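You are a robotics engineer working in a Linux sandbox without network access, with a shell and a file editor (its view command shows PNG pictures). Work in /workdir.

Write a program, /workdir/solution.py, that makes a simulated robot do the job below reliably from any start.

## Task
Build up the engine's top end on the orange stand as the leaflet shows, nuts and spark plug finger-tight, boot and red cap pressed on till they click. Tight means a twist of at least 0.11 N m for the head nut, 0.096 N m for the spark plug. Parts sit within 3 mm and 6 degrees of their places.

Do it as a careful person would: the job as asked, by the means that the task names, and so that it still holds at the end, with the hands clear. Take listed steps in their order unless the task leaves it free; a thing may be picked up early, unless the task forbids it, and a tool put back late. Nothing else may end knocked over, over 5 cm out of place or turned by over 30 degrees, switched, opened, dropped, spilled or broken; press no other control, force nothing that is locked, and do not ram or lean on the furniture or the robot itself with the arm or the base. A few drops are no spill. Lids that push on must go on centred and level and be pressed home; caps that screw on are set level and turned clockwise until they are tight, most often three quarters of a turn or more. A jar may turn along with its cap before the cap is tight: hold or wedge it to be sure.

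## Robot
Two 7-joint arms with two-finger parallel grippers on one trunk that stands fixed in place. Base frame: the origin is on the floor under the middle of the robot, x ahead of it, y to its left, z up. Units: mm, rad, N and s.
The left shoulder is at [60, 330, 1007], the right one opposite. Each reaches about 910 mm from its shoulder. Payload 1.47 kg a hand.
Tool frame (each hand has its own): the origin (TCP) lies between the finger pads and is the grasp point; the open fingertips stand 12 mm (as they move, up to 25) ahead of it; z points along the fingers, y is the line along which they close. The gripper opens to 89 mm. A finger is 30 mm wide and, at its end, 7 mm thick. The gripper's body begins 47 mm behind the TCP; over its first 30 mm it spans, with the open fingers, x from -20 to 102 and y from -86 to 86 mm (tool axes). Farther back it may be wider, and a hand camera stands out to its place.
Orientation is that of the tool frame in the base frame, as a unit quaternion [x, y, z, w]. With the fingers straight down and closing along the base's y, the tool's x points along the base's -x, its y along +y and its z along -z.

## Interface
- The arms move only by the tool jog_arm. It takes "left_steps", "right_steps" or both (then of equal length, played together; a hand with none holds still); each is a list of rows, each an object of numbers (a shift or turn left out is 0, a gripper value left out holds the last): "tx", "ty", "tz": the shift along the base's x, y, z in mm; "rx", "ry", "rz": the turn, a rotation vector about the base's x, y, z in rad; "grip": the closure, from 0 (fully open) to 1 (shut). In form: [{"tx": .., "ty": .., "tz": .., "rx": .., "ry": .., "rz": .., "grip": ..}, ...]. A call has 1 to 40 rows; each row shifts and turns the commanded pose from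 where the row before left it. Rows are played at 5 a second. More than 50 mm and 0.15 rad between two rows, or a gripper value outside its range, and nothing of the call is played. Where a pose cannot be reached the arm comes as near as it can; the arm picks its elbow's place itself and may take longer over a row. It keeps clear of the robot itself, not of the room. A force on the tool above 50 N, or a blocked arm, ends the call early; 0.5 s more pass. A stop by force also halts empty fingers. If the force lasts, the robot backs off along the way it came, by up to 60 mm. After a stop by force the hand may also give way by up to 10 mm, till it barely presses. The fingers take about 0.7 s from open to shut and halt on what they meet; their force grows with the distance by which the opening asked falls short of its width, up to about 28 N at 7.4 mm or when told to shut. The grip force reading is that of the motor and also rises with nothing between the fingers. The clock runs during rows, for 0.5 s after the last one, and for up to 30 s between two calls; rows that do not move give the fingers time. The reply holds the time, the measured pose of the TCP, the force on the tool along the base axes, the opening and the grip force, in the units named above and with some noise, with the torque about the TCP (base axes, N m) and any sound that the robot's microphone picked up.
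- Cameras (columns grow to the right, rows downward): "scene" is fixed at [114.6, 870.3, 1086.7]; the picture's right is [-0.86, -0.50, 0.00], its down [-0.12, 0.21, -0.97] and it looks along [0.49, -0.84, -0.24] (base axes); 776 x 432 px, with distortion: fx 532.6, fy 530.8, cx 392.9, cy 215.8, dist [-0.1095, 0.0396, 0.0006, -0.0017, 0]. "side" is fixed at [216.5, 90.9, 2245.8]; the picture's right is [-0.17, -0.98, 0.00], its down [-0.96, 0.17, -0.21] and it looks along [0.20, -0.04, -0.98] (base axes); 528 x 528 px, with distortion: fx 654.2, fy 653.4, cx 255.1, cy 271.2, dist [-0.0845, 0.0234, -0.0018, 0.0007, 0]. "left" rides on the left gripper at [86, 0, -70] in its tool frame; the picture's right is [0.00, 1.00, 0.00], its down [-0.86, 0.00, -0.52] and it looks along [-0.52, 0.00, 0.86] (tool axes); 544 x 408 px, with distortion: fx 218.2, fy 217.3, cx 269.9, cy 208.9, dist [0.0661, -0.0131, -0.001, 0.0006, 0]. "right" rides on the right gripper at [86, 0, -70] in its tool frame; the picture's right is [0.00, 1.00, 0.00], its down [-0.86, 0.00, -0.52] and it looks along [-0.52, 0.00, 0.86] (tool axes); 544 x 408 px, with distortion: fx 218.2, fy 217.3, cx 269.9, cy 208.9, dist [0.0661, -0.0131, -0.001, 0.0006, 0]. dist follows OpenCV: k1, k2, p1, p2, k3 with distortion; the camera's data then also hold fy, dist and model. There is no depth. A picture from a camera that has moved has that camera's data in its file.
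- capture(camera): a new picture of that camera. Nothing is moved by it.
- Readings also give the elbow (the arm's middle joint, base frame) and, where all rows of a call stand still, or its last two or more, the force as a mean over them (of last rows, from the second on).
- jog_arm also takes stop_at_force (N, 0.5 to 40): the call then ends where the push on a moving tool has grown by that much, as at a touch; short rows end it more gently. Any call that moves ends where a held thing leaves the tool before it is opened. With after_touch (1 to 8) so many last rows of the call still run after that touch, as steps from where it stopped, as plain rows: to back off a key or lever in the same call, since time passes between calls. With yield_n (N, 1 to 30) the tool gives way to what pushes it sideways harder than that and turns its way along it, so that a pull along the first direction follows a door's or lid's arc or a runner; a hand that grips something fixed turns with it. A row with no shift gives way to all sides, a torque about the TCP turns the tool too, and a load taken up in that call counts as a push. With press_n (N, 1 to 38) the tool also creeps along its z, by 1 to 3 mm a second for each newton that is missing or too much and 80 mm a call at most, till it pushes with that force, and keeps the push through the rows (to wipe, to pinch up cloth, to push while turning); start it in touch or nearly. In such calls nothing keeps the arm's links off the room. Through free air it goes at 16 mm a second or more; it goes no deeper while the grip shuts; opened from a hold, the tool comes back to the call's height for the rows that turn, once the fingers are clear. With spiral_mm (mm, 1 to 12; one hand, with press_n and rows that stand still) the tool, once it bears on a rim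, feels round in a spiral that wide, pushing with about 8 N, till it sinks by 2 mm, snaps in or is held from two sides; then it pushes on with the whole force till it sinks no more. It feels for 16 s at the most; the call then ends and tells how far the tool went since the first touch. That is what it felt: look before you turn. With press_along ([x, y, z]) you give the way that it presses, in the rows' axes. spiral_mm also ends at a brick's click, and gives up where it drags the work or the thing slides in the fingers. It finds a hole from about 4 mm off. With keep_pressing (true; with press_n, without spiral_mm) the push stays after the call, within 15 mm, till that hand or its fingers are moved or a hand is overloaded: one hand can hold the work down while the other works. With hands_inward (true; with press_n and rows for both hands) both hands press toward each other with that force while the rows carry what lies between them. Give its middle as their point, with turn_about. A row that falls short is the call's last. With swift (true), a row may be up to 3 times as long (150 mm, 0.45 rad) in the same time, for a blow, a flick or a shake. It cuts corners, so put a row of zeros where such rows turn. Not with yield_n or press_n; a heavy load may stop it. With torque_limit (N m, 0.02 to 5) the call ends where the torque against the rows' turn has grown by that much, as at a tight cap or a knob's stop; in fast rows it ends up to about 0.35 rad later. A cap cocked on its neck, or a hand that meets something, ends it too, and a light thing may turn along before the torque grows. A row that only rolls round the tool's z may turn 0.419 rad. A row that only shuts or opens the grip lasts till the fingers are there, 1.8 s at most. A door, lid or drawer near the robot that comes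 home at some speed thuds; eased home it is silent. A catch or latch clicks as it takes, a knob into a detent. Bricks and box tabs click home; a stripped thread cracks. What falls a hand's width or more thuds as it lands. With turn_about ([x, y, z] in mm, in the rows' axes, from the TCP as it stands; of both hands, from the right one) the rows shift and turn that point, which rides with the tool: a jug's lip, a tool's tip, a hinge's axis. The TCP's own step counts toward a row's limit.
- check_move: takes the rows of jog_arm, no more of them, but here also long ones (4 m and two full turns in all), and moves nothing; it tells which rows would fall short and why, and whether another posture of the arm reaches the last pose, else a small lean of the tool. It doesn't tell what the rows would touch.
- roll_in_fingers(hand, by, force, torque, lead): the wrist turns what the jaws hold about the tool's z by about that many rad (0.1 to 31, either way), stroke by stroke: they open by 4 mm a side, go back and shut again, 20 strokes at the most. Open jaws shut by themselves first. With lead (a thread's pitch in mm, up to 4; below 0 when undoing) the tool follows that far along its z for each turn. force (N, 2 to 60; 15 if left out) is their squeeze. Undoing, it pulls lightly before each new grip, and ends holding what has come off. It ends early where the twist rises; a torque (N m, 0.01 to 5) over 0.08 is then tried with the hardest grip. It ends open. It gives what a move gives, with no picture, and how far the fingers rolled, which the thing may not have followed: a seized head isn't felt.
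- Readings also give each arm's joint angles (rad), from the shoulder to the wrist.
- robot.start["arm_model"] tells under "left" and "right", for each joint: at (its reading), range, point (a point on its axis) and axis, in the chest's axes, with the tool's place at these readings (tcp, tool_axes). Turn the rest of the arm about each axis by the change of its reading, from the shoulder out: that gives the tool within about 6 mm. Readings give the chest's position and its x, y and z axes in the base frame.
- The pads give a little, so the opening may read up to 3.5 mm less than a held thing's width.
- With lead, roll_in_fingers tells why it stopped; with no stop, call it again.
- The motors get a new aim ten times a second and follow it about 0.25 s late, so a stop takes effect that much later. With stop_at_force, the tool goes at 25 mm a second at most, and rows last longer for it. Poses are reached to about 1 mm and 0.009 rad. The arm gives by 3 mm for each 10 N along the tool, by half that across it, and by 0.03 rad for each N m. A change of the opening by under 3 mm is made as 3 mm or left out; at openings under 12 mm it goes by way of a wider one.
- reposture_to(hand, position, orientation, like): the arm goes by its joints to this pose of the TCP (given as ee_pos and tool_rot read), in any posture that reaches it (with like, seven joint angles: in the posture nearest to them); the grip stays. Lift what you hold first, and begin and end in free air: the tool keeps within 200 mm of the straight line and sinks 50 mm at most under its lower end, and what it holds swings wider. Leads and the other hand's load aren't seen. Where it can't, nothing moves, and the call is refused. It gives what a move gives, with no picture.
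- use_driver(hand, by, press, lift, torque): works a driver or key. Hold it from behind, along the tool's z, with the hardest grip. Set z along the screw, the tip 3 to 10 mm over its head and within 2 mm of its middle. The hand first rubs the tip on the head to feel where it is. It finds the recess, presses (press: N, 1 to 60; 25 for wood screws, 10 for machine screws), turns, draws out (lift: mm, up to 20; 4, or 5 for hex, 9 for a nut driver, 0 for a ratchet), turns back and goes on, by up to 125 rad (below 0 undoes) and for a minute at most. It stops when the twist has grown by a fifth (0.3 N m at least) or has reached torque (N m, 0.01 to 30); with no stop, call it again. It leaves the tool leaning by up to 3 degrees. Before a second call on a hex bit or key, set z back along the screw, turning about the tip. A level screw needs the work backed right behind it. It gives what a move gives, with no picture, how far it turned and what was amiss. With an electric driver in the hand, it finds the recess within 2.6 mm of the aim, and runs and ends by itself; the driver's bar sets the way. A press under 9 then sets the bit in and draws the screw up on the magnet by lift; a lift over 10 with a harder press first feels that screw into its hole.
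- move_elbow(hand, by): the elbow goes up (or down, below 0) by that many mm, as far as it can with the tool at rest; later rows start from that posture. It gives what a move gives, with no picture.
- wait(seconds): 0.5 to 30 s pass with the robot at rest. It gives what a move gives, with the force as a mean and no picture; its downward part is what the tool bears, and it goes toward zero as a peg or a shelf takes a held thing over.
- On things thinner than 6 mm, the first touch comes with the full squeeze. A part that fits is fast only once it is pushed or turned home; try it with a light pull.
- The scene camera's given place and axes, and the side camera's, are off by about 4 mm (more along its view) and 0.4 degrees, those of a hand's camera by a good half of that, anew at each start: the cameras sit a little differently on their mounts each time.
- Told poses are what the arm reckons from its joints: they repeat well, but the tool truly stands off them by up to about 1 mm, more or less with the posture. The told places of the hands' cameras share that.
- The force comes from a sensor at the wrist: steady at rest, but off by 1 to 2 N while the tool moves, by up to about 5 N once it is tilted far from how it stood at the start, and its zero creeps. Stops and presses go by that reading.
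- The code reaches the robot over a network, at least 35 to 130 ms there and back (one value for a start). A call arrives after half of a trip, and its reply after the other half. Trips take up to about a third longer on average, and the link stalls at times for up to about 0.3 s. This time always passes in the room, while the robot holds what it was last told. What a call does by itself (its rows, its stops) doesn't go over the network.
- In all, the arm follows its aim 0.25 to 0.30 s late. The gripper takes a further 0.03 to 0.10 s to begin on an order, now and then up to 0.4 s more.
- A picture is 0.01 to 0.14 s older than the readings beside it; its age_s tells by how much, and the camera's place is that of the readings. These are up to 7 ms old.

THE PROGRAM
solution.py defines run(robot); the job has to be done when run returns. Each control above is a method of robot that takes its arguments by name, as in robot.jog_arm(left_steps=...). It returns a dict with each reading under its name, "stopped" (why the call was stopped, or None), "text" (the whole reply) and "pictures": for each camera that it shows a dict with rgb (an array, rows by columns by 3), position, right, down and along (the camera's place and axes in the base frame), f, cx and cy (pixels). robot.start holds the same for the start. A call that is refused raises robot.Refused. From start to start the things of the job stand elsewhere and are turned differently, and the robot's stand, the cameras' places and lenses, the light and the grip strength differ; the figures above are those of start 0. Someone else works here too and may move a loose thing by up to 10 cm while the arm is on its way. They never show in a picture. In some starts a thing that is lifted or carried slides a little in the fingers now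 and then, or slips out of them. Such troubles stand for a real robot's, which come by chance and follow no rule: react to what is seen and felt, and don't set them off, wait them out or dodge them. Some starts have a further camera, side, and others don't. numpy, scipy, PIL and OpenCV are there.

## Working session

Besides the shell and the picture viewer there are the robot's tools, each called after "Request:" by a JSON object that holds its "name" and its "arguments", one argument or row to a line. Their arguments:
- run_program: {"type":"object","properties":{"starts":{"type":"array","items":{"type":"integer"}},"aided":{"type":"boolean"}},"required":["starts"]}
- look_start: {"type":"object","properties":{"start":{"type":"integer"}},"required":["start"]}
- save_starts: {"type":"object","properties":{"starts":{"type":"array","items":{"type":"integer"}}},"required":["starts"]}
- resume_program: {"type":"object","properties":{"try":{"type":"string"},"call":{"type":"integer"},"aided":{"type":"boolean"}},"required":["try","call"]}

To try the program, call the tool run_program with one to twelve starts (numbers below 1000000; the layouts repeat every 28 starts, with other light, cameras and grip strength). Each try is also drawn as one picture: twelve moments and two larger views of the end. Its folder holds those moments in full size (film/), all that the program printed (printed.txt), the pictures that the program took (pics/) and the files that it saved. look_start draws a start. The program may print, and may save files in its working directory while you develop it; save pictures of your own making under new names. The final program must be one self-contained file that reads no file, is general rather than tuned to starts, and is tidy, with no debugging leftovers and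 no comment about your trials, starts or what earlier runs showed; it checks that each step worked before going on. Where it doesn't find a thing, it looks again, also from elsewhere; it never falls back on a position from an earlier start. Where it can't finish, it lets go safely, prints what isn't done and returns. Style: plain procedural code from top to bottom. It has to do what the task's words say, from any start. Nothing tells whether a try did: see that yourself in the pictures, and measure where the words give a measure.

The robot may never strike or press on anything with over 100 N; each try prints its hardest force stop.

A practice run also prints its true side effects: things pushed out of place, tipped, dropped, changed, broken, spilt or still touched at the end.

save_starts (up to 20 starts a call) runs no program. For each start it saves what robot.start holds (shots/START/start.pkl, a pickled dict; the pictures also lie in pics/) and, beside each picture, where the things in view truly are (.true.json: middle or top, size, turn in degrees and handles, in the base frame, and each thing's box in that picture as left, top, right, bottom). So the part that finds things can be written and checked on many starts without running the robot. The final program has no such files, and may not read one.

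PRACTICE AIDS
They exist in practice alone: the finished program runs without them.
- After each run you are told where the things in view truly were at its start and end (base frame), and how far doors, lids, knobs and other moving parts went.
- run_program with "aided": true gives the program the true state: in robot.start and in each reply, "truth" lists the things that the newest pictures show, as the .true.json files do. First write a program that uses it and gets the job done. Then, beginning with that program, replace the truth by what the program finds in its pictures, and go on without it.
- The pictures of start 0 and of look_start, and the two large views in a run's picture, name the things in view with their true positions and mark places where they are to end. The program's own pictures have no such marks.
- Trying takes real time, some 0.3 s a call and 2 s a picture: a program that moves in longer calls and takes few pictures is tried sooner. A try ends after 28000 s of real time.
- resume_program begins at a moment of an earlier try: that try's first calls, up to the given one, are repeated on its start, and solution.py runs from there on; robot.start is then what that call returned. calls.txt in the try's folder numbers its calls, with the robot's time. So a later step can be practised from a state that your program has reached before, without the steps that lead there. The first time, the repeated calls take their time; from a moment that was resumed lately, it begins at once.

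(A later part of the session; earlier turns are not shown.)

```bash
cd /workdir/src; cat h_look.py i_steps.py | tail -c +29001
```

```text
(job, [view], seat[:3, 3], shape)
        views.append(in_frame(view, engine["pose"]))
        found = seen_at(job, kind, seat, views)
        if found and np.linalg.norm((found["pose"] - seat)[:3, 3]) < 2.5 and found["pose"][2, 2] > 0.994:
            return
        hangs = found and rolls and np.linalg.norm((found["pose"] - seat)[:2, 3]) < 3
        if hangs and kind.endswith("gasket"):
            rub_home(job, task, engine["pose"] @ found["pose"])
            views = []
        elif hangs and kind == "washer" and found["pose"][2, 2] < 0.9 and len(views) > 1:
            unhook(job, task, engine["pose"] @ found["pose"])
            views = []
    if found:
        job["parts"].append(dict(found, pose=engine["pose"] @ found["pose"], views=[]))
    raise Missed(f"the {kind} isn't seen in its place")


def stroke(job, hand, opening):
    """Takes a new grip and turns clockwise. Returns the angle (rad) and the twist (N m); None if nothing is there."""
    back = 2.65 - (1 if hand == "left" else -1) * job["now"][hand + "_joint angles"][6]
    count = int(abs(back) // 0.415) + 1
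    play(job, hand, [closure(opening)] + [row(spin=UP * back / count)] * count + [row(), closure(0)])
    if opening_of(job, hand) < 9:
        return None
    start, twists = job["now"][hand + "_joint angles"][6], [0.0]
    if play(job, hand, [row(spin=UP * -0.415)] * 13, torque_limit=0.12):
        for count in (3, 1, 1, 1, 1):
            play(job, hand, [row(spin=UP * -0.05)] * count)
            twists.append(job["now"][hand + "_moment"][2])
            if twists[-1] > 0.18:
                break
    return abs(job["now"][hand + "_joint angles"][6] - start), max(twists)


def screw_down(job, task):
    """Turns a nut or the plug clockwise with the fingers, stroke by stroke, until it is tight."""
    kind, hand, engine = task["kind"], job["turner"], job["engine"]
    opening, tips = 23 if kind == "nut" else 27, job["bench"] + HEAD_FOOT + HEAD + 4.2
    top = task["seat"] @ frame(UP * (2 * MODELS[kind]["middle"][2] + 6 + fingertip(opening)))
    rotation = turn("z", bearing((engine["pose"] @ top)[:3, 3] - job["shoulders"][hand]) + 40) @ DOWN
    for _ in range(3):
        hover = frame((engine["pose"] @ top)[:3, 3], rotation)
        travel(job, hand, hover, opening)
        if not sight_engine(job, [look(job, hand)], task["seat"][:3, 3], with_part(engine["model"], kind, task["seat"])):
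            find_engine_again(job)
        elif np.linalg.norm((engine["pose"] @ top - hover)[:3, 3]) < 6:
            break
    hover = frame((engine["pose"] @ top)[:3, 3], rotation)
    settle(job, hand, hover)
    feel_down(job, hand, height_of(job, hand) - fingertip(opening) - tips, 4)
    turned, twisted = 0.0, 0.0
    while turned < 65 and twisted < 0.14 and height_of(job, hand) < tips + fingertip(opening) + 5:
        result = stroke(job, hand, opening)
        if result is None:
            break
        turned, twisted = turned + max(result[0], 2), result[1]
    count = int((hover[2, 3] - tips - 20) // 10) + 1
    play(job, hand, [closure(opening), row()] + [row(10 * UP)] * count)
    if twisted < 0.14:
        check_seat(job, hand, task, task["seat"])
        job["parts"].append(dict(thing(kind, engine["pose"] @ task["seat"]), views=[]))
        raise Missed(f"the {kind} doesn't take the thread")
    if turned < 25:
        check_seat(job, hand, task, task["tight"])


def choose(job, task):
    """The plan for the easiest of the parts that a step could use, or None."""
    goal, plans = goal_of(job, task), []
    usable = [item for item in job["parts"]
              if item["kind"] == task["kind"] and item.get("tries", 0) < 3 and not item.get("rough")]
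    for item in sorted(usable, key=lambda item: -item["score"]):
        plans += [plan for plan in [best_plan(job, item, goal)] if plan]
        if plans and plans[-1]["cost"] < 3:
            break
    return min(plans, key=lambda plan: plan["cost"] + plan["item"].get("tries", 0), default=None)


def make_room(job, task):
    """Does something about parts that can't be fitted as they lie. False if there is nothing to be done.

    It lays one of them aside, looks at one from near, lays a neighbour aside, takes one roughly or drags one away.
    """
    stuck = [item for item in job["parts"] if item["kind"] == task["kind"]]
    if any(set_aside(job, item, goal_of(job, task)) for item in stuck if item.get("tries", 0) < 4):
        return True
    for item in stuck:
        if not item.get("reviewed"):
            item["reviewed"] = True
            hand = min(HANDS, key=lambda hand: np.linalg.norm(job["shoulders"][hand] - middle_of(item)))
            stand_over(job, hand, middle_of(item) + (-25, 0, 150))
            look_again(job, hand, item)
            return True
    for item in stuck:
        for other in neighbours(job["parts"], middle_of(item), 75):
            in_way = other["kind"] not in (item["kind"], "washer") and not can_take(job, item, everything(job, item))
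            if in_way and can_take(job, item, [one for one in everything(job, item) if one is not other]):
                if set_aside(job, other):
                    return True
    for item in stuck:
        item["tries"] = 0
        if item["kind"] in LYING_RADIUS and not item.get("rough"):
            item["rough"] = True
            return True
    return any(drag(job, item) for item in stuck if middle_of(item)[2] < job["bench"] + 40)


def install(job, task, plan):
    """Takes a part, puts it in its place and makes it fast. One that slips out over its place may fall into it."""
    pick(job, plan, goal_of(job, task))
    hand, job["clicked"] = job["load"]["hand"], False
    try:
        put(job, task)
    except Missed as reason:
        away = (tool_pose(job, hand) - job["engine"]["pose"] @ task["seat"])[:2, 3]
        if job["load"] or np.linalg.norm(away) > 60:
            raise
        print(f"{reason} over its place")
        check_seat(job, hand, task, task["seat"], (0, -60, 60))
    if task["kind"] in CLICKING and not job["clicked"]:
        hand = job["turner"]
        press_home(job, task)
    if task["kind"] in ("nut", "plug"):
        screw_down(job, task)
    else:
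        check_seat(job, hand, task, task["seat"])
    job["engine"]["model"] = with_part(job["engine"]["model"], task["kind"], task["tight"])


def do_step(job, task):
    """Fits one part, trying again where a try goes wrong."""
    dead_ends = 0
    for attempt in range(24):
        try:
            if job["load"]:
                lay_down(job)
            if attempt in (9, 17) or not any(item["kind"] == task["kind"] for item in job["parts"]):
                search(job)
            if not any(item["kind"] == task["kind"] for item in job["parts"]):
                raise Failed(f"no {task['kind']} can be found")
            plan = choose(job, task)
            if plan:
                install(job, task, plan)
                return
            if not make_room(job, task):
                dead_ends += 1
                if dead_ends > 3:
                    break
                search(job)
        except (Missed, job["robot"].Refused) as reason:
            print(f"{reason}; trying again")
    raise Failed(f"the {task['kind']} couldn't be fitted")


def slide_stand(job, shift):
    """Draws the stand nearer by the engine's piston."""
    engine, options = job["engine"], []
    for hand, angle, (lean, z) in itertools.product(HANDS, range(0, 360, 90), ((0, 118), (10, 120), (20, 130))):
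        pose = engine["pose"] @ frame(UP * z, turn("z", angle) @ turn("y", -lean) @ DOWN)
        options.append((awkwardness(job, hand, pose[None], 198 - z)[0] + lean / 15, hand, pose, 198 - z))
    _, hand, pose, over = min(options, key=lambda option: option[0])
    travel(job, hand, shifted(pose, UP * over), 62)
    before = engine["pose"]
    if not sight_engine(job, [look(job, hand)], (0, 0, 117)):
        find_engine_again(job)
        return
    pose = engine["pose"] @ np.linalg.inv(before) @ pose
    settle(job, hand, shifted(pose, UP * over))
    feel_down(job, hand, over, 6)
    play(job, hand, [closure(0)])
    start = tool_pose(job, hand)
    if start[2, 3] < pose[2, 3] + 6 and 42 < opening_of(job, hand) < 52:
        move(job, hand, shifted(start, shift + 4 * unit(shift)), 0.2)
        engine["pose"] = shifted(engine["pose"], (tool_pose(job, hand) - start)[:3, 3] * LEVEL)
        move(job, hand, shifted(tool_pose(job, hand), -3 * unit(shift)))
    play(job, hand, [closure(62), row()] + [row(UP * over / 6)] * 6)
    sight_engine(job, [look(job, hand)])


def in_the_way(job, shift):
    """The parts that the stand would run into, or that would lie too near the built engine to be taken."""
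    engine, shape = job["engine"], job["engine"]["model"]
    for task in STEPS:
        shape = with_part(shape, task["kind"], task["tight"])
    built = thing("engine", shifted(engine["pose"], shift), shape)
    return [item for item in neighbours(job["parts"], built["pose"][:3, 3], 150 + np.linalg.norm(shift))
            if shift.any() and highest_within(free_space(job, [item]), swept_plate(engine, shift)) > job["bench"] + 1
            or is_round(item["kind"]) and not can_take(job, item, job["boards"] + [built])]


def bring_in_reach(job):
    """Makes sure that one hand can stand straight over every stud, as it must to turn the nuts."""
    for _ in range(8):
        job["turner"], shift = best_slide(job)
        shift *= np.linalg.norm(shift) >= 8
        try:
            if any(set_aside(job, item) for item in in_the_way(job, shift)):
                continue
            if not shift.any():
                return
            slide_stand(job, shift)
        except Missed as reason:
            print(f"{reason}; trying again")
            if job["load"]:
                lay_down(job)


def order_washers(job):
    """Lets the studs that are farthest from the washers have the first choice among them."""
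    places = [middle_of(item) for item in job["parts"] if item["kind"] == "washer"]
    steps = [index for index, task in enumerate(job["to do"]) if task["kind"] == "washer"]
    job["to do"][steps[0]:steps[-1] + 1] = sorted(
        (job["to do"][index] for index in steps),
        key=lambda task: -sum(np.linalg.norm((job["engine"]["pose"] @ task["seat"])[:3, 3] - place) for place in places))


def finish(job):
    """Lays down what is still held and takes both hands clear."""
    try:
        if job["load"]:
            lay_down(job)
        for hand in HANDS:
            park(job, hand)
    except (Missed, job["robot"].Refused) as reason:
        print(f"the hands can't be taken clear: {reason}")


def run(robot):
    chest = np.array(robot.start["chest position"], float)
    job = {"robot": robot, "now": dict(robot.start), "load": None, "clicked": False, "cameras": {}, "to do": list(STEPS),
           "shoulders": {"left": chest + (60, 330, 0), "right": chest + (60, -330, 0)},
           "banned": {hand: [] for hand in HANDS}, "tried": [], "mistakes": [],
           "offsets": np.array([(60, 60, 40), (-50, -70, 60), (0, 110, 90)]),
           "bench": chest[2] - 267, "low": np.array([0.0, -700.0]), "high": np.array([1000.0, 700.0]),
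           "engine": None, "boards": [], "clutter": [], "parts": []}
    try:
        survey(job)
        bring_in_reach(job)
        order_washers(job)
        while job["to do"]:
            do_step(job, job["to do"][0])
            print(f"fitted: {job['to do'].pop(0)['kind']}")
    except (Failed, Missed, robot.Refused) as reason:
        print(f"stopped: {reason}")
        print("not done: " + ", ".join(task["kind"] for task in job["to do"]))
    finish(job)
```

```bash
cd /workdir/src; cat d_find.py
```

```text
# ---------------------------------------------------------------- finding things

# kind: the shade of its patch in a picture, the gaps to close in it (px), its height, its least and greatest length
WANTED = {
    "barrel": ("bright grey", 5, 69, 65, 125),
    "head": ("grey", 5, 28, 75, 135),
    "base gasket": ("green", 5, 16, 60, 115),
    "head gasket": ("copper", 5, 14, 60, 115),
    "cap": ("red", 1, 16, 22, 55),
    "boot": ("black", 1, 16, 18, 70),
    "nut": ("brass", 1, 12, 12, 65),
    "plug": ("grey", 1, 15, 15, 80),
    "washer": ("copper", 5, 18, 10, 26),
    "dowel": ("grey", 1, 18, 7, 32),
}
SHIFTS = np.array(list(itertools.product(range(-9, 10), range(-9, 10), [0])), float)
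LEAST_SCORE = 0.25
SYMMETRY = {"barrel": 360, "head": 180, "base gasket": 90, "head gasket": 90}  # the other parts are round
LYING_RADIUS = {"boot": 9.75, "nut": 6.5, "plug": 8.0, "dowel": 6.0}


def thing(kind, pose, shape=None, score=1.0):
    return {"kind": kind, "pose": pose, "model": shape or MODELS[kind], "score": score}


def middle_of(item):
    return carry(item["pose"], item["model"]["middle"])


def footprint(view, items, grow=0):
    """The pixels that these things cover."""
    mask = np.zeros(view["size"][::-1], np.uint8)
    for item in items:
        for body in item["model"]["solids"]:
            corners = carry(item["pose"], body["corners"])
            if ((corners - view["eye"][:3, 3]) @ view["eye"][:3, 2]).min() > 5:
                spots = np.clip(pixels(view, corners), -2000, 2000)
                cv2.fillConvexPoly(mask, cv2.convexHull(np.round(spots).astype(np.int32)), 1)
    return cv2.dilate(mask, np.ones((2 * grow + 1, 2 * grow + 1), np.uint8)) > 0


def on_level(view, spots, z):
    """Where the rays through these pixels meet a level plane."""
    lens = np.array([[view["focal"][0], 0, view["centre"][0]], [0, view["focal"][1], view["centre"][1]], [0, 0, 1]])
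    flat = cv2.undistortPoints(spots.reshape(-1, 1, 2).astype(float), lens, np.array(view["dist"], float))[:, 0]
    rays = np.c_[flat, np.ones(len(flat))] @ view["eye"][:3, :3].T
    eye = view["eye"][:3, 3]
    return eye + rays * ((z - eye[2]) / np.minimum(rays[:, 2], -0.05))[:, None]


def patches(view, shade, z, known, closing):
    """The patches of a shade that no known thing explains: middle, length, width and direction on a level."""
    mask = view["shades"][shade] > 50
    mask &= ~footprint(view, view["own"] + known, 1)
    mask[-30:] = False
    mask = cv2.morphologyEx(mask.astype(np.uint8), cv2.MORPH_CLOSE, np.ones((closing, closing), np.uint8))
    mask = cv2.morphologyEx(mask, cv2.MORPH_OPEN, np.ones((3, 3), np.uint8))
    found = []
    for contour in cv2.findContours(mask, cv2.RETR_EXTERNAL, cv2.CHAIN_APPROX_NONE)[0]:
        (x, y), (length, width), angle = cv2.minAreaRect(on_level(view, contour, z)[:, :2].astype(np.float32))
        if width > length:
            length, width, angle = width, length, angle + 90
        place = np.array([x, y, z])
        found.append({"place": place, "length": length, "width": width, "angle": angle,
                      "range": np.linalg.norm(place - view["eye"][:3, 3]), "view": view})
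    return found


def on_plate(world, places):
    """Whether places are over the stand's plate."""
    local = carry(np.linalg.inv(world["engine"]["pose"]), places)
    return (np.abs(local[..., 0]) < 75) & (np.abs(local[..., 1] + 15) < 77)


def ground(world, place):
    """The height of the stand's plate, the board or the bench under a place."""
    on_board = any((np.abs(carry(np.linalg.inv(board["pose"]), place)[:2]) < 150).all() for board in world["boards"])
    return world["bench"] + max(BOARD * on_board, PLATE * on_plate(world, place))


def standing(place, z, angle=0.0):
    return frame([place[0], place[1], z], turn("z", angle))


def lying(kind, place, z, angle, pitch=0.0):
    rotation = turn("z", angle) @ turn("y", 90 - pitch) @ turn("z", 30)
    return frame(np.r_[place[:2], z + LYING_RADIUS[kind]] - rotation @ MODELS[kind]["middle"], rotation)


def leaning(kind, place, bench):
    """The poses of a round part that has slid half off a board."""
    rotations = [turn("z", angle) @ turn("y", 33) for angle in range(0, 360, 45)]
    return [frame(np.r_[place[:2], bench + 14] - rotation @ MODELS[kind]["middle"], rotation) for rotation in rotations]


def on_edge(place, floor):
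    """The poses of a washer that leans on something."""
    return [frame(np.r_[place[:2], floor + 7], turn("z", angle) @ turn("y", 55)) for angle in range(0, 360, 60)]


@functools.lru_cache(None)
def underside(kind):
    """Points on the underside of a flat part, round its hollow middle."""
    planes = MODELS[kind]["solids"][0]["planes"]
    points = np.array(list(itertools.product(range(-48, 49, 2), range(-48, 49, 2), [0.5])))
    return points[(points @ planes[:, :3].T + planes[:, 3] < 0).all(1) & (np.hypot(*points.T[:2]) > 26)]


def settled(world, kind, pose):
    """The pose of a flat part, tipped and lowered till it rests on the boards and their holders."""
    level, points = standing(pose[:3, 3], 0, bearing(pose[:3, 0])), underside(kind)
    cells = np.clip(np.rint(carry(level, points)[:, :2]), world["low"], world["high"] - 1) - world["low"]
    heights = np.maximum(world["floor"][tuple(cells.astype(int).T)],
                         world["bench"] + PLATE * on_plate(world, carry(level, points)))
    z, *slope = linprog([1, 0, 0], -np.c_[np.ones(len(points)), points[:, :2]], -heights, bounds=(None, None)).x
    return level @ frame(UP * z, Rotation.from_rotvec([slope[1], -slope[0], 0]).as_matrix())


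def guesses(world, kind, patch):
    """The poses that a patch could stand for, each with how far off it may be."""
    place, angle = patch["place"], patch["angle"]
    floor = ground(world, place)
    floors = sorted({floor, *(ground(world, place + 20 * heading(way)) for way in range(0, 360, 45))})
    by_an_edge = len(floors) > 1
    upright, loose = [8, 8, 1.5, 0.5, 0.5, 1], [8, 8, 3, 12, 12, 15]
    if kind in ("barrel", "head"):
        poses = [standing(place, floor, angle + turned) for turned in range(0, SYMMETRY[kind], 90)]
        poses += [pose for pose in (settled(world, kind, pose) for pose in poses) if pose[2, 2] < 0.998]
        return [(pose, [10, 10, 3, 5, 5, 10]) for pose in poses]
    if kind.endswith("gasket"):
        return [(standing(place, place[2], angle), [10, 10, 6, 8, 8, 10])]
    if kind == "washer":
        steep = [(pose, [6, 6, 1.5, 25, 25, 25]) for pose in on_edge(place, floor) if patch["length"] > 1.3 * patch["width"]]
        return [(standing(place, floor + lift), [6, 6, 1.5, 3, 3, 1]) for lift in (8, 0)] + steep
    result = [(standing(place, z), upright) for z in floors]
    if kind == "cap":
        return result + [(pose, loose) for pose in leaning(kind, place, world["bench"]) if by_an_edge]
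    if kind == "dowel":
        return result + [(lying(kind, place, floor, angle + turned), loose)
                         for turned in (0, 45, 90, 135) if patch["width"] > 7]
    spare = abs(patch["length"] - 2 * MODELS[kind]["middle"][2]) / 2
    rests = [(z, 0) for z in floors] + [(world["bench"] + 5, pitch) for pitch in (-25, 25) if by_an_edge]
    for along, (z, pitch), turned in itertools.product((0,) if spare < 6 else (-spare, 0, spare), rests, (0, 180)):
        result.append((lying(kind, place + along * heading(angle), z, angle + turned, pitch), loose))
    return result


def views_of(views, place, most=4):
    """The nearest views that have this place in their picture."""
    place = np.asarray(place, float)[None]
    seeing = [view for view in views
              if in_picture(view, pixels(view, place))[0] and not hidden(view, place, view["own"])[0]]
    return sorted(seeing, key=lambda view: np.linalg.norm(view["eye"][:3, 3] - place))[:most]


def neighbours(items, place, within=170):
    return [item for item in items if np.linalg.norm((middle_of(item) - place)[:2]) < within]


def bore_sign(view, pose):
    """From -1 to 1, whether a nut's open end shows its dark bore; 0 if that end faces away."""
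    if pose[:3, 2] @ unit(view["eye"][:3, 3] - pose[:3, 3]) > -0.1:
        return 0.0
    ring, bore = (sample(view["shades"]["log light"],
                         pixels(view, carry(pose, [circle(radius, z, sides=12) for z in (-1, 0, 1)])))
                  for radius in (5.3, 1.8))
    return float(np.clip(4 * (np.percentile(ring, 40, axis=1) - bore.mean(1)).max() - 1, -1, 1))


def odds(world, kind, pose, views):
    """What speaks for or against a pose of a loose part, apart from its edges."""
    middle = carry(pose, MODELS[kind]["middle"])
    heights = [middle[2] - ground(world, middle + 2 * heading(way)) for way in range(0, 360, 90)]
    if max(heights) < 0.3:
        return -1.0
    if kind in ("nut", "plug", "boot") and abs(pose[2, 2]) > 0.8:
        return -0.15 * (max(heights) < DECK)
    floating = kind in LYING_RADIUS and abs(pose[2, 2]) < 0.02 and min(heights) > LYING_RADIUS[kind] + 4
    return (0.15 * np.mean([bore_sign(view, pose) for view in views]) if kind == "nut" else 0.0) - 0.1 * floating


def detect(world, kind, views, known, count):
    """Up to so many things of a kind in the views, the surest first."""
    shade, closing, height, shortest, longest = WANTED[kind]
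    masked = known + (holders(world) if kind in ("dowel", "plug") else [])
    seeds = [patch for view in views
             for patch in patches(view, shade, world["bench"] + height, masked, closing)
             if shortest < patch["length"] < longest and patch["range"] < 430]
    found, tried = [], []
    for patch in sorted(seeds, key=lambda patch: patch["range"]):
        place = patch["place"]
        if sum(np.linalg.norm(place - other) < 10 for other in tried) >= 2:
            continue
        if any(np.linalg.norm((middle_of(item) - place)[:2]) < 9 and item["score"] > 0.7 for item in found):
            continue
        tried.append(place)
        seeing, near = views_of(views, place, 3) or [patch["view"]], neighbours(known, place)
        for guess, spread in guesses(world, kind, patch):
            spans = (14, 10, 8, 6, 4, 3, 2, 2) if kind.endswith("gasket") else (6, 5, 4, 3, 2, 2)
            if kind in ("dowel", "plug"):
                match = likeness(MODELS[kind], guess, seeing, near, SHIFTS) - 0.005 * np.linalg.norm(SHIFTS, axis=1)
                guess, spans = shifted(guess, SHIFTS[match.argmax()]), spans[3:]
            pose, score, in_sight = fit(MODELS[kind], guess, seeing, spread, near, spans)
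            if in_sight > 0.3:
                found.append(dict(thing(kind, pose, score=score), rank=score + odds(world, kind, pose, seeing)))
    kept = []
    for item in sorted(found, key=lambda item: -item["rank"]):
        alone = all(np.linalg.norm(middle_of(item) - middle_of(other)) > 11 for other in kept)
        if alone and len(kept) < count and item["score"] > LEAST_SCORE:
            kept.append(item)
    return kept


def top_map(views, shade, z, low, high, known):
    """A shade on a level plane, 1 mm a cell, as most of the views that see each cell have it."""
    grid = np.dstack(np.meshgrid(np.arange(low[0], high[0], 4.0), np.arange(low[1], high[1], 4.0), [z], indexing="ij"))
    size = (4 * grid.shape[1], 4 * grid.shape[0])
    total, weight = np.zeros(size[::-1], np.float32), np.zeros(size[::-1], np.float32)
    for view in views:
        spots = cv2.resize(pixels(view, grid + [1.5, 1.5, 0]).astype(np.float32), size)
        free = ~footprint(view, view["own"] + known, 1)
        seen = in_picture(view, spots) * sample(free * np.uint8(100), spots)
        total += seen * sample(view["shades"][shade], spots)
        weight += seen
    return total / np.maximum(weight, 0.5), weight > 0.5


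def find_engine(shape, views, bench, low, high):
    """The engine's pose and its score, from the orange plate that shows round it."""
    orange = np.max([top_map([view], "warm", bench + PLATE, low, high, [])[0] for view in views], axis=0)[::4, ::4]
    cells = np.dstack(np.meshgrid(*[np.arange(-140, 141, 4.0)] * 2, [0], indexing="ij"))
    matches = []
    for angle in range(0, 360, 5):
        x, y, _ = np.moveaxis(cells @ turn("z", angle), 2, 0)
        inside = (np.abs(x) < 75) & (np.abs(y + 15) < 77)
        covered = ((np.abs(x) < 50) & (np.abs(y) < 43)) | ((np.abs(x) < 24) & (y < 0))
        template = np.where(inside & ~covered, 1, -1 * ((np.abs(x) < 95) & (np.abs(y + 15) < 97)))
        match = cv2.filter2D(orange, -1, template.astype(np.float32), borderType=cv2.BORDER_CONSTANT)
        matches.append((match.max(), angle, low + 4 * np.array(np.unravel_index(match.argmax(), match.shape))))
    plate = rim(oblong(-74.5, 74.5, -91.5, 61.5, PLATE), "warm", PLATE)
    shape = dict(shape, edges=shape["edges"] + [plate])
    fits = [fit(shape, frame(np.r_[place, bench], turn("z", angle)), views, [10, 10, 3, 0.1, 0.1, 6],
                spans=(10, 8, 6, 4, 3, 2, 2))[:2]
            for _, angle, place in sorted(matches, key=lambda match: -match[0])[:8]]
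    return max(fits, key=lambda result: result[1])


def find_boards(views, engine, low, high):
    """The two parts boards."""
    bench = engine["pose"][2, 3]
    wood, _ = top_map(views, "wood", bench + BOARD, low, high, [engine])
    mask = cv2.morphologyEx((wood > 0.5).astype(np.uint8), cv2.MORPH_OPEN, np.ones((9, 9), np.uint8))
    boards = []
    for contour in cv2.findContours(mask, cv2.RETR_EXTERNAL, cv2.CHAIN_APPROX_NONE)[0]:
        place, sides, angle = cv2.minAreaRect((contour[:, 0, ::-1] + low).astype(np.float32))
        if not 250 < min(sides) <= max(sides) < 360:
            continue
        seeing = views_of(views, np.r_[place, bench], 5) or views
        pose = fit(dict(BOARDS[0], edges=BOARDS[0]["edges"][:1]), standing(place, bench, angle), seeing,
                   [15, 15, 0.3, 0.05, 0.05, 4], [engine], (14, 8, 4, 2))[0]
        ways = [(shape, pose @ frame(rotation=turn("z", turned))) for shape in BOARDS for turned in range(0, 360, 90)]
        shape, pose = max(ways, key=lambda way: likeness(*way, seeing, [engine])[0])
        pose, score, _ = fit(shape, pose, seeing, [2, 2, 0.3, 0.05, 0.05, 1], [engine], (3, 2))
        boards.append(thing("board", standing(pose[:3, 3], bench, bearing(pose[:3, 0])), shape, score))
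    return sorted(boards, key=lambda board: -board["score"])[:2]


def holders(world):
    """The white pins and sockets on the boards, which could be taken for small parts."""
    return [thing("holders", board["pose"], model(board["model"]["solids"][3:])) for board in world["boards"]]


def find_clutter(world, views, known):
    """Blocks round what else is on the bench: low ones for coloured things, a slope for the leaflet."""
    low, high, bench = world["low"], world["high"], world["bench"]
    clutter = []
    for shade, closing in (("brass", 9), ("white", 31)):
        mask = (top_map(views, shade, bench + 5, low, high, known)[0] > 0.5).astype(np.uint8)
        mask = cv2.morphologyEx(cv2.erode(mask, np.ones((3, 3))), cv2.MORPH_CLOSE, np.ones((closing, closing)))
        for contour in cv2.findContours(mask, cv2.RETR_EXTERNAL, cv2.CHAIN_APPROX_SIMPLE)[0]:
            base = np.c_[contour[:, 0, ::-1] + low, np.full(len(contour), bench)]
            if cv2.contourArea(contour) < 1500:
                continue
            if shade == "brass":
                clutter.append(thing("rag", np.eye(4), model([solid(base, base + 60 * UP)])))
            elif base[:, 0].min() > world["engine"]["pose"][0, 3] + 90 and np.ptp(base[:, 1]) > 120:
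                clutter.append(thing("leaflet", np.eye(4), model([solid(base, base + [60, 0, 270])])))
    return clutter
```

```bash
cd /workdir/src; cat e_space.py f_plan.py
```

```text
# ---------------------------------------------------------------- free space and reach

MARGINS = {"bare": 0, "tight": 1, "easy": 3, "wide": 7}  # by how much things are widened in the height maps
CLEARANCE = 1.2  # under the fingertips


def surface(solids, spacing):
    """Points all over these solids, their corners and edges first."""
    corners, edges, faces = [body["corners"] for body in solids], [], []
    for triangle in np.vstack([points[ConvexHull(points).simplices] for points in corners]):
        count = int(np.ptp(triangle, axis=0).max() / spacing) + 1
        weights = np.array([(i, j, count - i - j) for i in range(count + 1) for j in range(count + 1 - i)]) / count
        edges.append(weights[weights.min(1) == 0] @ triangle)
        faces.append(weights[weights.min(1) > 0] @ triangle)
    points = np.vstack(corners + edges + faces)
    return points[np.unique(np.floor(points / spacing), axis=0, return_index=True)[1]].astype(np.float32)


@functools.lru_cache(None)
def hand_points(opening, closed, spacing=9):
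    """Points on the fingertips, and on the rest of the hand, in the tool's frame."""
    solids = finger_solids(opening, closed)
    return surface(solids[:2] + solids[3:5], 3), surface(solids[2::3] + HAND_SOLIDS, spacing)


def everything(world, but=None):
    things = world["boards"] + world["clutter"] + world["parts"] + [world["engine"]]
    return [item for item in things if item and item is not but]


def free_space(world, things):
    """Height maps of these things on the bench, 1 mm a cell."""
    low = world["low"]
    heights = np.full((world["high"] - low).astype(int), world["bench"], np.float32)
    for item in things:
        for body in item["model"]["solids"]:
            corners = carry(item["pose"], body["corners"])
            mask = np.zeros(heights.shape, np.uint8)
            hull = cv2.convexHull(np.rint(corners[:, :2] - low)[:, ::-1].astype(np.int32))
            y, x, width, height = cv2.boundingRect(cv2.fillConvexPoly(mask, hull, 1))
            cells = np.argwhere(mask[x:x + height, y:y + width]) + [x, y]
            planes = body["planes"] @ np.linalg.inv(item["pose"])
            planes = planes[planes[:, 2] > 0.15]
            tops = -(((cells + low) @ planes[:, :2].T + planes[:, 3]) / planes[:, 2])
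            heights[tuple(cells.T)] = np.maximum(heights[tuple(cells.T)], tops.min(1, initial=corners[:, 2].max()))
    space = {name: cv2.dilate(heights, cv2.getStructuringElement(cv2.MORPH_ELLIPSE, (2 * by + 1, 2 * by + 1)))
             for name, by in MARGINS.items()}
    return dict(space, low=low)


def gaps(space, margin, poses, points):
    """For each pose, the least height of the points over a height map."""
    heights, result = space[margin], []
    for start in range(0, len(poses), 50):
        some = poses[start:start + 50].astype(np.float32)
        x, y, z = np.moveaxis(some[:, :3, :3] @ points.T + some[:, :3, 3:], 1, 0)
        rows = np.clip(x + float(0.5 - space["low"][0]), 0, heights.shape[0] - 1).astype(np.int32)
        columns = np.clip(y + float(0.5 - space["low"][1]), 0, heights.shape[1] - 1).astype(np.int32)
        result.append((z - heights.ravel()[rows * heights.shape[1] + columns]).min(1))
    return np.concatenate(result)


def headroom(space, poses, opening, closed, slack=0):
    """How far the hand could sink from each pose: at most, and with room to spare round the fingers."""
    tips, rest = hand_points(opening, closed, 5 if slack else 9)
    body = gaps(space, "easy" if slack else "wide", poses, rest) - 3
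    return [np.minimum(gaps(space, margin, poses, tips) - CLEARANCE, body) for margin in ("tight", "easy")]


def spare_reach(shoulder, poses):
    """How much farther the arm could stretch at these poses of its tool."""
    arm = poses[..., :3, 3] - 247 * poses[..., :3, 2] - shoulder
    along = (arm * poses[..., :3, 2]).sum(-1)
    across = np.sqrt(np.maximum((arm * arm).sum(-1) - along ** 2, 0))
    return 649 - np.hypot(across - 76, along)


def twist(shoulder, poses):
    """How far the tool is rolled from having its camera on the side away from the shoulder."""
    x, z = poses[..., :3, 0], poses[..., :3, 2]
    level = x + x[..., 2:] / (1.001 - z[..., 2:]) * (z - UP)
    return wrapped(bearing(level) - bearing(poses[..., :3, 3] - shoulder))


def strain(shoulder, poses, rise, slack):
    """A cost for how awkward these poses, and the same ones raised, are for the arm; infinite if it can't."""
    raised = poses.copy()
    raised[..., 2, 3] += rise
    spare = np.minimum(spare_reach(shoulder, poses), spare_reach(shoulder, raised))
    rolled = np.abs(twist(shoulder, poses))
    aside = np.linalg.norm(np.cross(poses[..., :3, 2], unit((poses[..., :3, 3] - shoulder) * LEVEL)) * UP, axis=-1)
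    cost = np.maximum(25 - spare, 0) / 25 + np.maximum(rolled - 110, 0) / 30 + np.maximum(300 - 649 + spare, 0) / 50
    return np.where((spare > 6 - 3 * slack) & (rolled < 158 + 3 * slack), cost + aside ** 2, np.inf)


def swing(pose):
    """The rotation vector by which the tool leans from straight down."""
    return unit(np.cross(-UP, pose[:3, 2])) * np.arccos(np.clip(-pose[2, 2], -1, 1))


def route(space, shoulder, start, goal, points, pull):
    """Poses from over the start to over the goal that keep the points clear of the bench's things.

    The way bends toward the shoulder by pull, and the tool never rolls through the wrist's dead side.
    """
    ends = np.array([start, goal])
    swings, twists = np.array([swing(start), swing(goal)]), twist(shoulder, ends)
    turning = np.degrees(np.linalg.norm(swings[1] - swings[0])) + abs(twists[1] - twists[0])
    share = np.linspace(0, 1, int(max(np.linalg.norm(goal[:3, 3] - start[:3, 3]) / 12, turning / 2.5, pull / 5)) + 2)
    weights = np.c_[1 - share, share]
    places = weights @ ends[:, :3, 3]
    places += pull * np.sin(np.pi * share)[:, None] * unit((shoulder - places) * LEVEL)
    rolls = turn("z", (weights @ twists + bearing(places - shoulder))[:, None])
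    poses = np.array([frame(place, Rotation.from_rotvec(lean).as_matrix() @ roll @ DOWN)
                      for place, lean, roll in zip(places, weights @ swings, rolls)])
    length = np.linalg.norm((goal - start)[:2, 3]) + 2 * turning + pull
    for _ in range(2):
        clear = poses[:, 2, 3] - gaps(space, "wide", poses, points) + min(4 + length / 5, 25)
        poses[:, 2, 3] = np.maximum(poses[:, 2, 3], maximum_filter1d(clear, 9))
        inward = unit((shoulder - poses[:, :3, 3]) * LEVEL)
        poses[:, :3, 3] += inward * np.maximum(4 - spare_reach(shoulder, poses), 0)[:, None]
    return poses

# ---------------------------------------------------------------- planning grasps

ANY_WAY = tuple(range(0, 180, 15))


def grip_kind(site, width, half, turns=ANY_WAY, depth=7.0, slide=12, lean=37.5, enough=1.0, least=0.4,
              thin=False, keep_off=(), overhang=0.0, cost=0.0):
    """A way to hold a part.

    The pads close along the y axis of the site (a pose in the part's frame, which may be turned about the
    part's axis) on faces that reach half = (x, z) from it. The fingertips may reach depth past the site and
    slide aside from it. They should cover enough of those faces, no less than the least share of that, and
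    none of the points to keep off. For a thin part they may go down till they touch what it lies on. The part is
    wider than its holder by overhang.
    """
    faces = np.array(list(itertools.product(np.linspace(-half[0], half[0], 7), [0], np.linspace(-half[1], half[1], 7))))
    return {"site": site, "width": width, "faces": faces, "turns": turns, "depth": depth, "enough": enough,
            "least": least, "thin": thin, "keep off": np.reshape(keep_off, (-1, 3)), "overhang": overhang, "cost": cost,
            "slides": np.arange(-slide, slide + 1, 3), "leans": np.arange(-min(lean, 30), lean + 1, 7.5)}


def end_pinch(length):
    return grip_kind(frame(UP * length / 2, turn("x", 90)), length, (2, 2), (0,), 5.0, 12, 30, cost=2.0)


GASKET_GRIPS = [grip_kind(frame(UP * 0.7), 86.0, (30, 0), (0, 90), 11.0, 33, 45, 0.42, thin=True),
                grip_kind(frame((0, 32.4, 0.7)), 21.2, (13, 0), (0, 90, 180, 270), 6.0, 0, 7.5, thin=True, cost=1.0)]
GRIPS = {
    "cap": [grip_kind(frame(UP * 7), 31.0, (0, 5.5), depth=6.0)],
    "dowel": [grip_kind(frame(UP * 8), 12.0, (0, 6)), end_pinch(16.0)],
    "base gasket": GASKET_GRIPS,
    "barrel": [grip_kind(frame((0, 32.3, 54)), 27.0, (11, 5), (0, 90, 180, 270), 9.5, 0, 15)],
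    "head gasket": GASKET_GRIPS,
    "head": [grip_kind(frame(UP * 19.3), 78.4, (12, 3), (90,), 4.0, 12, 45, 0.6, 0.2)],
    "washer": [grip_kind(frame(UP), 17.0, (1, 0.5), depth=3.5, lean=30, least=0.7, thin=True, overhang=4.0)],
    "nut": [grip_kind(frame(UP * 12), 15.0, (0, 10)), end_pinch(27.5)],
    "plug": [grip_kind(frame(UP * 40), 10.5, (0, 10), keep_off=[(x, 0, -12) for x in (-8, 0, 8)]),
             grip_kind(frame(UP * 23), 17.5, (0, 4), cost=0.5)],
    "boot": [grip_kind(frame(UP * 26), 19.5, (0, 10), depth=8.5)],
}


def is_round(kind):
    return kind not in SYMMETRY


def levelled(item):
    """A part's pose; a round one that doesn't stand upright is rolled so that its y axis is level."""
    axis = item["pose"][:3, 2]
    if not is_round(item["kind"]) or abs(axis[2]) > 0.97:
        return item["pose"]
    y = unit(np.cross(UP, axis))
    return frame(item["pose"][:3, 3], np.c_[np.cross(y, axis), y, axis])


def insets(poses, points, width):
    """How far inside the pads' outline the points lie, for each pose of the tool."""
    local = (points - poses[:, None, :3, 3]) @ poses[:, :3, :3]
    return np.minimum(15 - np.abs(local[..., 0]), fingertip(width) - local[..., 2])


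def grasps_at(space, site, up, grip):
    """The free grasps at one site of a part: poses of the tool, openings, widths, touches and costs."""
    width, poses, costs = grip["width"], [], []
    for across in (site[:3, 1], -site[:3, 1]):
        axes = np.c_[np.cross(across, up), across, up]
        for lean in grip["leans"]:
            rotation = axes @ turn("y", -lean) @ DOWN
            corner = 15 * abs(np.sin(np.radians(lean)))
            for slide in grip["slides"]:
                tip = site[:3, 3] + axes @ (slide, 0, corner - grip["depth"])
                poses.append(frame(tip - fingertip(width) * rotation[:, 2], rotation))
                costs.append(grip["cost"] + max(lean, -1.5 * lean) / 30 + abs(slide) / 60 + 12 * across[2] ** 2)
    poses, found = np.array(poses), []
    for play, extra in ((14, 0.0), (7, 0.7)):
        opening = min(width + play, OPEN)
        at_most, easily = headroom(space, poses, opening, width + grip["overhang"])
        for higher in [0, 2, 4] + [6] * (grip["depth"] > 10) + [-CLEARANCE] * grip["thin"]:
            rise, touching = np.maximum(-at_most, 0) + higher, higher < 0
            raised = poses.copy()
            raised[:, :3, 3] += np.outer(rise, up)
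            covered = ramp(insets(raised, carry(site, grip["faces"]), width), 0, 3.5).mean(1) / grip["enough"]
            good = (covered > 0.22) & (at_most < 0) if touching else covered > grip["least"]
            good &= (insets(raised, carry(site, grip["keep off"]), width) < -1.5).all(1)
            cost = costs + 3 * np.maximum(1 - covered, 0) + extra + 1.0 * (easily + rise < -0.5) + 0.7 * touching
            found += [(pose, opening, width, touching, price) for pose, price in zip(raised[good], cost[good])]
        poses, costs = poses[at_most < -1], np.array(costs)[at_most < -1]
        if opening == OPEN or not len(poses):
            break
    return found


def rough_grips(item):
    """Level pinches across a small part in every direction. It may turn in them, so they serve only to lay it aside."""
    corners, back = carry(item["pose"], item["model"]["corners"]), np.linalg.inv(levelled(item))
    sites = [frame(middle_of(item), turn("z", angle)) for angle in ANY_WAY]
    return [grip_kind(back @ site, np.ptp(corners @ site[:3, 1]).round(), (2, 2), (0,), 5.0, 9, 45, cost=3.0)
            for site in sites]


def grasps(space, item, like=None):
    """The free grasps of a part; with like, only those that close much as that pose of the tool does."""
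    found, rolls = [], is_round(item["kind"])
    for grip in GRIPS[item["kind"]] + (rough_grips(item) if item.get("rough") else []):
        for angle in grip["turns"]:
            site = levelled(item) @ frame(rotation=turn("z", angle)) @ grip["site"]
            up = unit(UP - site[2, 1] * site[:3, 1]) if rolls else site[:3, 2]
            if abs(site[2, 1]) < (0.55 if rolls else 0.35) and (like is None or abs(site[:3, 1] @ like[:3, 1]) > 0.97):
                found += grasps_at(space, site, up, grip)
    return found


def alike(kind, pose, steps=15):
    """The poses in which a part fills the same place."""
    poses = [pose @ frame(rotation=turn("z", angle)) for angle in range(0, 360, SYMMETRY.get(kind, steps))]
    if kind == "dowel":
        poses += [other @ frame(UP * 16, DOWN) for other in poses]
    return np.array(poses)


def awkwardness(job, hand, poses, rise, slack=0):
    """The arm's strain at these poses; infinite near a pose that it has failed to reach."""
    cost = strain(job["shoulders"][hand], poses, rise, slack)
    for pose in job["banned"][hand]:
        near = np.linalg.norm((poses - pose)[:, :2, 3], axis=1) < 50
        cost[near & (apart(poses[:, :3, :3], pose[:3, :3]) < 20)] = np.inf
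    return cost


def best_release(job, space, hand, holds, widths, costs, goal, slack=0):
    """Which hold to use and at which target, so that the hand is free and in reach there.

    A hold is the tool's pose in the part's frame. The goal has the targets (poses of the part), how far over
    them the part comes in, how far over them it may be let go, and the cost of each mm of that.
    Returns the whole cost, the hold's number, the tool's pose at the target and how far over it to let go.
    """
    poses = (goal["targets"] @ holds[:, None]).reshape(-1, 4, 4)
    index = np.arange(len(poses)) // len(goal["targets"])
    least = costs[index] + awkwardness(job, hand, poses, goal["entry"] + 10, slack)
    least[(poses[:, 2, 2] > 0.3) | (poses[:, 2, 0] < -0.7)] = np.inf  # the fingers up, or the camera underneath
    order, best = np.argsort(least), (11.0 + 3 * slack, None, None, None)
    for start in range(0, len(order), 600):
        some = order[start:start + 600]
        some = some[least[some] < best[0]]
        for width in set(widths[index[some]]):
            group = some[widths[index[some]] == width]
            at_most, easily = headroom(space, poses[group], min(width + 6, OPEN), width, slack)
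            drop = np.maximum(-at_most, 0)
            cost = least[group] + np.minimum(goal["drop cost"] * drop, 4) + 0.7 * (easily + drop < -0.5)
            cost += np.where(drop > goal["drop"] + slack, np.inf, 2.0 * (drop > goal["drop"]))
            if cost.min() < best[0]:
                best = (cost.min(), index[group][cost.argmin()], poses[group][cost.argmin()], drop[cost.argmin()])
        if not len(some):
            break
    return best


def best_plan(job, item, goal, hands=HANDS, like=None):
    """The easiest way for one hand to take a part and bring it to the goal, or None.

    With like, the tool is to take it turned much as in that pose. A grasp that was tried before costs more.
    """
    space = free_space(job, everything(job, but=item))
    found, plans = grasps(space, item, like), []
    if not found:
        return None
    poses, openings, widths, touches, costs = map(np.array, zip(*found))
    for pose in job["tried"]:
        costs += (np.linalg.norm((poses - pose)[:, :3, 3], axis=1) < 25) * (np.abs(poses[:, :3, 1] @ pose[:3, 1]) > 0.98)
    for hand in hands:
        turning = apart(poses[:, :3, :3], tool_pose(job, hand)[:3, :3])
        cost = costs + awkwardness(job, hand, poses, 50) + turning / 400
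        if like is not None:
            cost += np.linalg.norm((poses - like)[:, :3, 3], axis=1) / 60
        some = np.flatnonzero(np.isfinite(cost) & (like is None or apart(poses[:, :3, :3], like[:3, :3]) < 18))
        holds = np.linalg.inv(levelled(item)) @ poses[some]
        whole, chosen, release, _ = best_release(job, space, hand, holds, widths[some], cost[some], goal)
        if chosen is not None:
            best = some[chosen]
            plans.append({"cost": whole, "hand": hand, "item": item, "pose": poses[best], "release": release,
                          "opening": openings[best], "width": widths[best], "touching": touches[best]})
    return min(plans, key=lambda plan: plan["cost"], default=None)


def step(kind, spot, seat, entry, press, drop=0.5, drop_cost=0.0, tight=None):
    """A part's way onto the engine, with heights over the bench.

    It comes in at the entry and is pushed toward its seat with press. It may be let go up to drop over the seat.
    A screwed part then goes on down till it is tight.
    """
    return {"kind": kind, "seat": frame((*spot, seat)), "entry": entry - seat, "press": press,
            "drop": drop, "drop cost": drop_cost, "tight": frame((*spot, tight or seat))}


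CLICKING = ("cap", "boot")
BARREL_TOP = DECK + GASKET + BARREL
HEAD_FOOT = BARREL_TOP + GASKET
STEPS = (
    [step("cap", NECK, 64.3, NECK_TOP, 25)]
    + [step("dowel", stud, DECK - 8, STUD_TOP, 5, 85, 0.01) for stud in STUDS[:2]]
    + [step("base gasket", (0, 0), DECK, STUD_TOP, 5, 75, 0.4), step("barrel", (0, 0), DECK + GASKET, STUD_TOP, 8)]
    + [step("dowel", stud, BARREL_TOP - 8, STUD_TOP, 5, 28, 0.03) for stud in STUDS[:2]]
    + [step("head gasket", (0, 0), BARREL_TOP, STUD_TOP, 5, 22, 0.4), step("head", (0, 0), HEAD_FOOT, STUD_TOP, 8)]
    + [step("washer", stud, HEAD_FOOT + HEAD_PLATE, STUD_TOP, 0, 15.0, 0.25) for stud in STUDS]
    + [step("nut", stud, STUD_TOP - 4.5, STUD_TOP, 4, tight=HEAD_FOOT + HEAD_PLATE + 2) for stud in STUDS]
    + [step("plug", (0, 0), HEAD_FOOT + 20.2, HEAD_FOOT + HEAD, 4, tight=HEAD_FOOT + 14.7),
       step("boot", (0, 0), HEAD_FOOT + 45.7, HEAD_FOOT + 74.7, 25)]
)


def goal_of(job, task):
    return dict(task, targets=alike(task["kind"], job["engine"]["pose"] @ task["seat"]))


def with_part(whole, kind, pose):
    """A model with a part added at a pose in its frame."""
    def moved(body):
        return solid(carry(pose, body["corners"]))

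    edges = [outline(moved(edge["body"]), edge["shade"]) if "body" in edge else
             {**edge, "from": carry(pose, edge["from"]), "to": carry(pose, edge["to"])}
             for edge in MODELS[kind]["edges"] if kind in SYMMETRY or kind == "plug"]
    return model(whole["solids"] + [moved(body) for body in MODELS[kind]["solids"]], whole["edges"] + edges)


def screwing_poses(engine):
    """The tool straight over each stud and rolled all round, as when it turns a nut."""
    return np.array([engine @ frame((*stud, STUD_TOP + 26), turn("z", angle) @ DOWN)
                     for stud in STUDS for angle in range(0, 360, 20)])


def swept_plate(engine, shift):
    corners = carry(engine["pose"], oblong(-79, 79, -96, 66, 0))
    return np.vstack([corners, corners + shift])


def highest_within(space, corners):
    """The highest point of a height map inside the hull of these corners."""
    mask = np.zeros(space["tight"].shape, np.uint8)
    cv2.fillConvexPoly(mask, cv2.convexHull(np.rint(corners[:, :2] - space["low"])[:, ::-1].astype(np.int32)), 1)
    return space["tight"][mask > 0].max()


def best_slide(job):
    """The hand that is to turn the nuts, and the least slide of the stand that lets it reach every stud."""
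    engine, options = job["engine"], []
    fixed = free_space(job, job["boards"] + job["clutter"])
    loose = free_space(job, job["parts"])
    for hand, shift in itertools.product(HANDS, itertools.product(range(-160, 1, 5), range(-30, 31, 5), [0])):
        poses = screwing_poses(shifted(engine["pose"], shift))
        lack = max(12 - spare_reach(job["shoulders"][hand], poses[::18]).min(), 0)
        options.append((np.linalg.norm(shift) + 20 * lack, hand, np.array(shift, float), poses))
    best = (np.inf, HANDS[0], np.zeros(3))
    for cost, hand, shift, poses in sorted(options, key=lambda option: option[0]):
        if cost > best[0]:
            break
        way = swept_plate(engine, shift)
        if shift.any() and highest_within(fixed, way) > job["bench"] + 1:
            continue
        cost += 30 * (shift.any() and highest_within(loose, way) > job["bench"] + 1)
        cost += 200 * (gaps(fixed, "wide", poses, hand_points(27, 27)[1]).min() < 10)
        best = min(best, (cost, hand, shift), key=lambda option: option[0])
    return best[1:]


def resting(item):
    """How a part would rest flat at the origin, its far end or its x axis toward +x."""
    kind = item["kind"]
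    return lying(kind, np.zeros(3), 0, 0) if kind in LYING_RADIUS and abs(item["pose"][2, 2]) < 0.8 else np.eye(4)


def free_places(job, things, size, inside):
    """Some places so far inside the boards that have so much room to these things, the nearer ones first."""
    space, places = free_space(job, things), []
    room = cv2.distanceTransform((space["wide"] < job["bench"] + BOARD + 1).astype(np.uint8), cv2.DIST_L2, 5)
    for _, board in itertools.product(range(3), job["boards"]):
        cells = np.argwhere(room > size)
        offsets = (cells + space["low"] - board["pose"][:2, 3]) @ board["pose"][:2, :2]
        cells = cells[np.abs(offsets).max(1) < 150 - inside]
        if len(cells):
            best = cells[(np.minimum(room[tuple(cells.T)], size + 17) - 0.1 * cells[:, 0]).argmax()]
            places.append(np.r_[best + space["low"], job["bench"] + BOARD])
            cv2.circle(room, best[::-1].tolist(), 60, 0, -1)
    return places


def goal_aside(job, item):
    """Free places on the boards where a part can be laid down. A gasket may lie on a holder or over an edge."""
    kind, rest = item["kind"], levelled(dict(item, pose=resting(item)))
    size = np.abs(item["model"]["corners"] - item["model"]["middle"]).max() + 6
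    angles = range(-90, 91, 30) if rest[2, 2] < 0.8 else range(0, 360, 30)
    if kind.endswith("gasket"):
        places = free_places(job, [other for other in everything(job, item) if other["kind"] != "board"], size, 10)
        targets = [settled(job, kind, standing(place, 0, angle)) for place in places for angle in angles]
    else:
        places = free_places(job, everything(job, item), size, 30)
        targets = [frame(place, turn("z", angle)) @ rest for place in places for angle in angles]
    return {"targets": np.reshape(targets, (-1, 4, 4)), "entry": 30, "drop": 12.0, "drop cost": 0.5}


def plan_aside(job, item, onward=None):
    """A plan and a goal for laying a part aside; if it can be done, to where it can be taken on to the onward goal."""
    goal = goal_aside(job, item)
    left = dict(job, parts=[other for other in job["parts"] if other is not item])
    for _ in range(12 if onward else 0):
        plan = best_plan(job, item, goal)
        if plan is None:
            break
        target = plan["release"] @ np.linalg.inv(plan["pose"]) @ levelled(item)
        alike_ones = np.array([np.abs(alike(item["kind"], other) - target).max((1, 2)).min() < 0.1
                               for other in goal["targets"]])
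        if best_plan(left, dict(item, pose=target), onward):
            return plan, dict(goal, targets=goal["targets"][alike_ones])
        goal = dict(goal, targets=goal["targets"][~alike_ones])
    goal = goal_aside(job, item)
    return best_plan(job, item, goal), goal


def can_take(job, item, others):
    """Whether a hand can reach a grasp of a part that is free of the other things."""
    poses = np.array([found[0] for found in grasps(free_space(job, others), item)])
    return len(poses) > 0 and any(np.isfinite(awkwardness(job, hand, poses, 50)).any() for hand in HANDS)


def drag_targets(job, item):
    """Where a part could be dragged to, the best first: a gasket till it overhangs a board, others just aside."""
    pose, options = item["pose"], []
    if item["kind"].endswith("gasket"):
        for board, side in itertools.product(job["boards"], range(0, 360, 90)):
            edge = board["pose"] @ frame(rotation=turn("z", side))
            for along, inside in itertools.product(range(-110, 111, 10), (11, 19)):
                poses = alike(item["kind"], edge @ frame((150 - inside, along, BOARD)))
                target = poses[apart(poses[:, :3, :3], pose[:3, :3]).argmin()]
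                options.append((np.linalg.norm((target - pose)[:3, 3]) + 10 * inside, target))
    else:
        for length, way in itertools.product((40, 70, 120), range(0, 360, 30)):
            shift = length * heading(way)
            sinks = ground(job, pose[:3, 3]) - ground(job, pose[:3, 3] + shift)
            options.append((length + shift[0], shifted(pose, shift - UP * sinks)))
    return [target for _, target in sorted(options, key=lambda option: option[0])]


def dragging_poses(item, opening):
    """The tool with its fingertips on top of a part, and how far it leans."""
    flat = item["kind"].endswith("gasket")
    top = middle_of(item) + 0.7 * UP
    if not flat:
        top[2] = carry(item["pose"], item["model"]["corners"])[:, 2].max()
    ways = list(itertools.product(range(0, 360, 90 if flat else 30), (0, 15, 30, 45)))
    rotations = [(item["pose"][:3, :3] if flat else np.eye(3)) @ turn("z", angle) @ turn("y", -lean) @ DOWN
                 for angle, lean in ways]
    poses = [frame(top - rotation @ (-15 * bool(lean), 0, fingertip(opening)), rotation)
             for rotation, (_, lean) in zip(rotations, ways)]
    return np.array(poses), np.array(ways)[:, 1]


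def dragged(item, target, share=1.0):
    """The level motion that takes a part a share of its way to a target."""
    middle, angle = middle_of(item), wrapped(bearing(target[:3, 0]) - bearing(item["pose"][:3, 0]))
    shift = (carry(target, item["model"]["middle"]) - middle) * LEVEL
    return frame(middle + share * shift, turn("z", share * angle)) @ frame(-middle)


def plan_drag(job, item):
    """A way to drag a part to where it can be taken: the hand, its opening and first pose, and the part's target."""
    kind, others = item["kind"], everything(job, item)
    space, opening = free_space(job, others), 62 if kind.endswith("gasket") else 4
    points = (surface(item["model"]["solids"], 3) if is_round(kind) else underside(kind)).astype(np.float32)
    poses, leans = dragging_poses(item, opening)
    free = headroom(space, poses, opening, opening)[0] > -1
    for target in drag_targets(job, item):
        way = np.array([dragged(item, target, share) @ item["pose"] for share in np.linspace(0, 1, 25)])
        room = gaps(space, "bare", way, points)
        if room.min() < min(room[0], 0) - 1.5:
            continue
        ends = dragged(item, target) @ poses
        usable = free & (headroom(space, ends, opening, opening)[0] > -1)
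        costs = [np.where(usable, awkwardness(job, hand, poses, 50) + awkwardness(job, hand, ends, 40), np.inf)
                 + leans / 30 for hand in HANDS]
        if np.isfinite(costs).any() and can_take(job, dict(item, pose=target), others):
            hand, best = np.unravel_index(np.argmin(costs), np.shape(costs))
            return HANDS[hand], opening, poses[best], target
    return None
```

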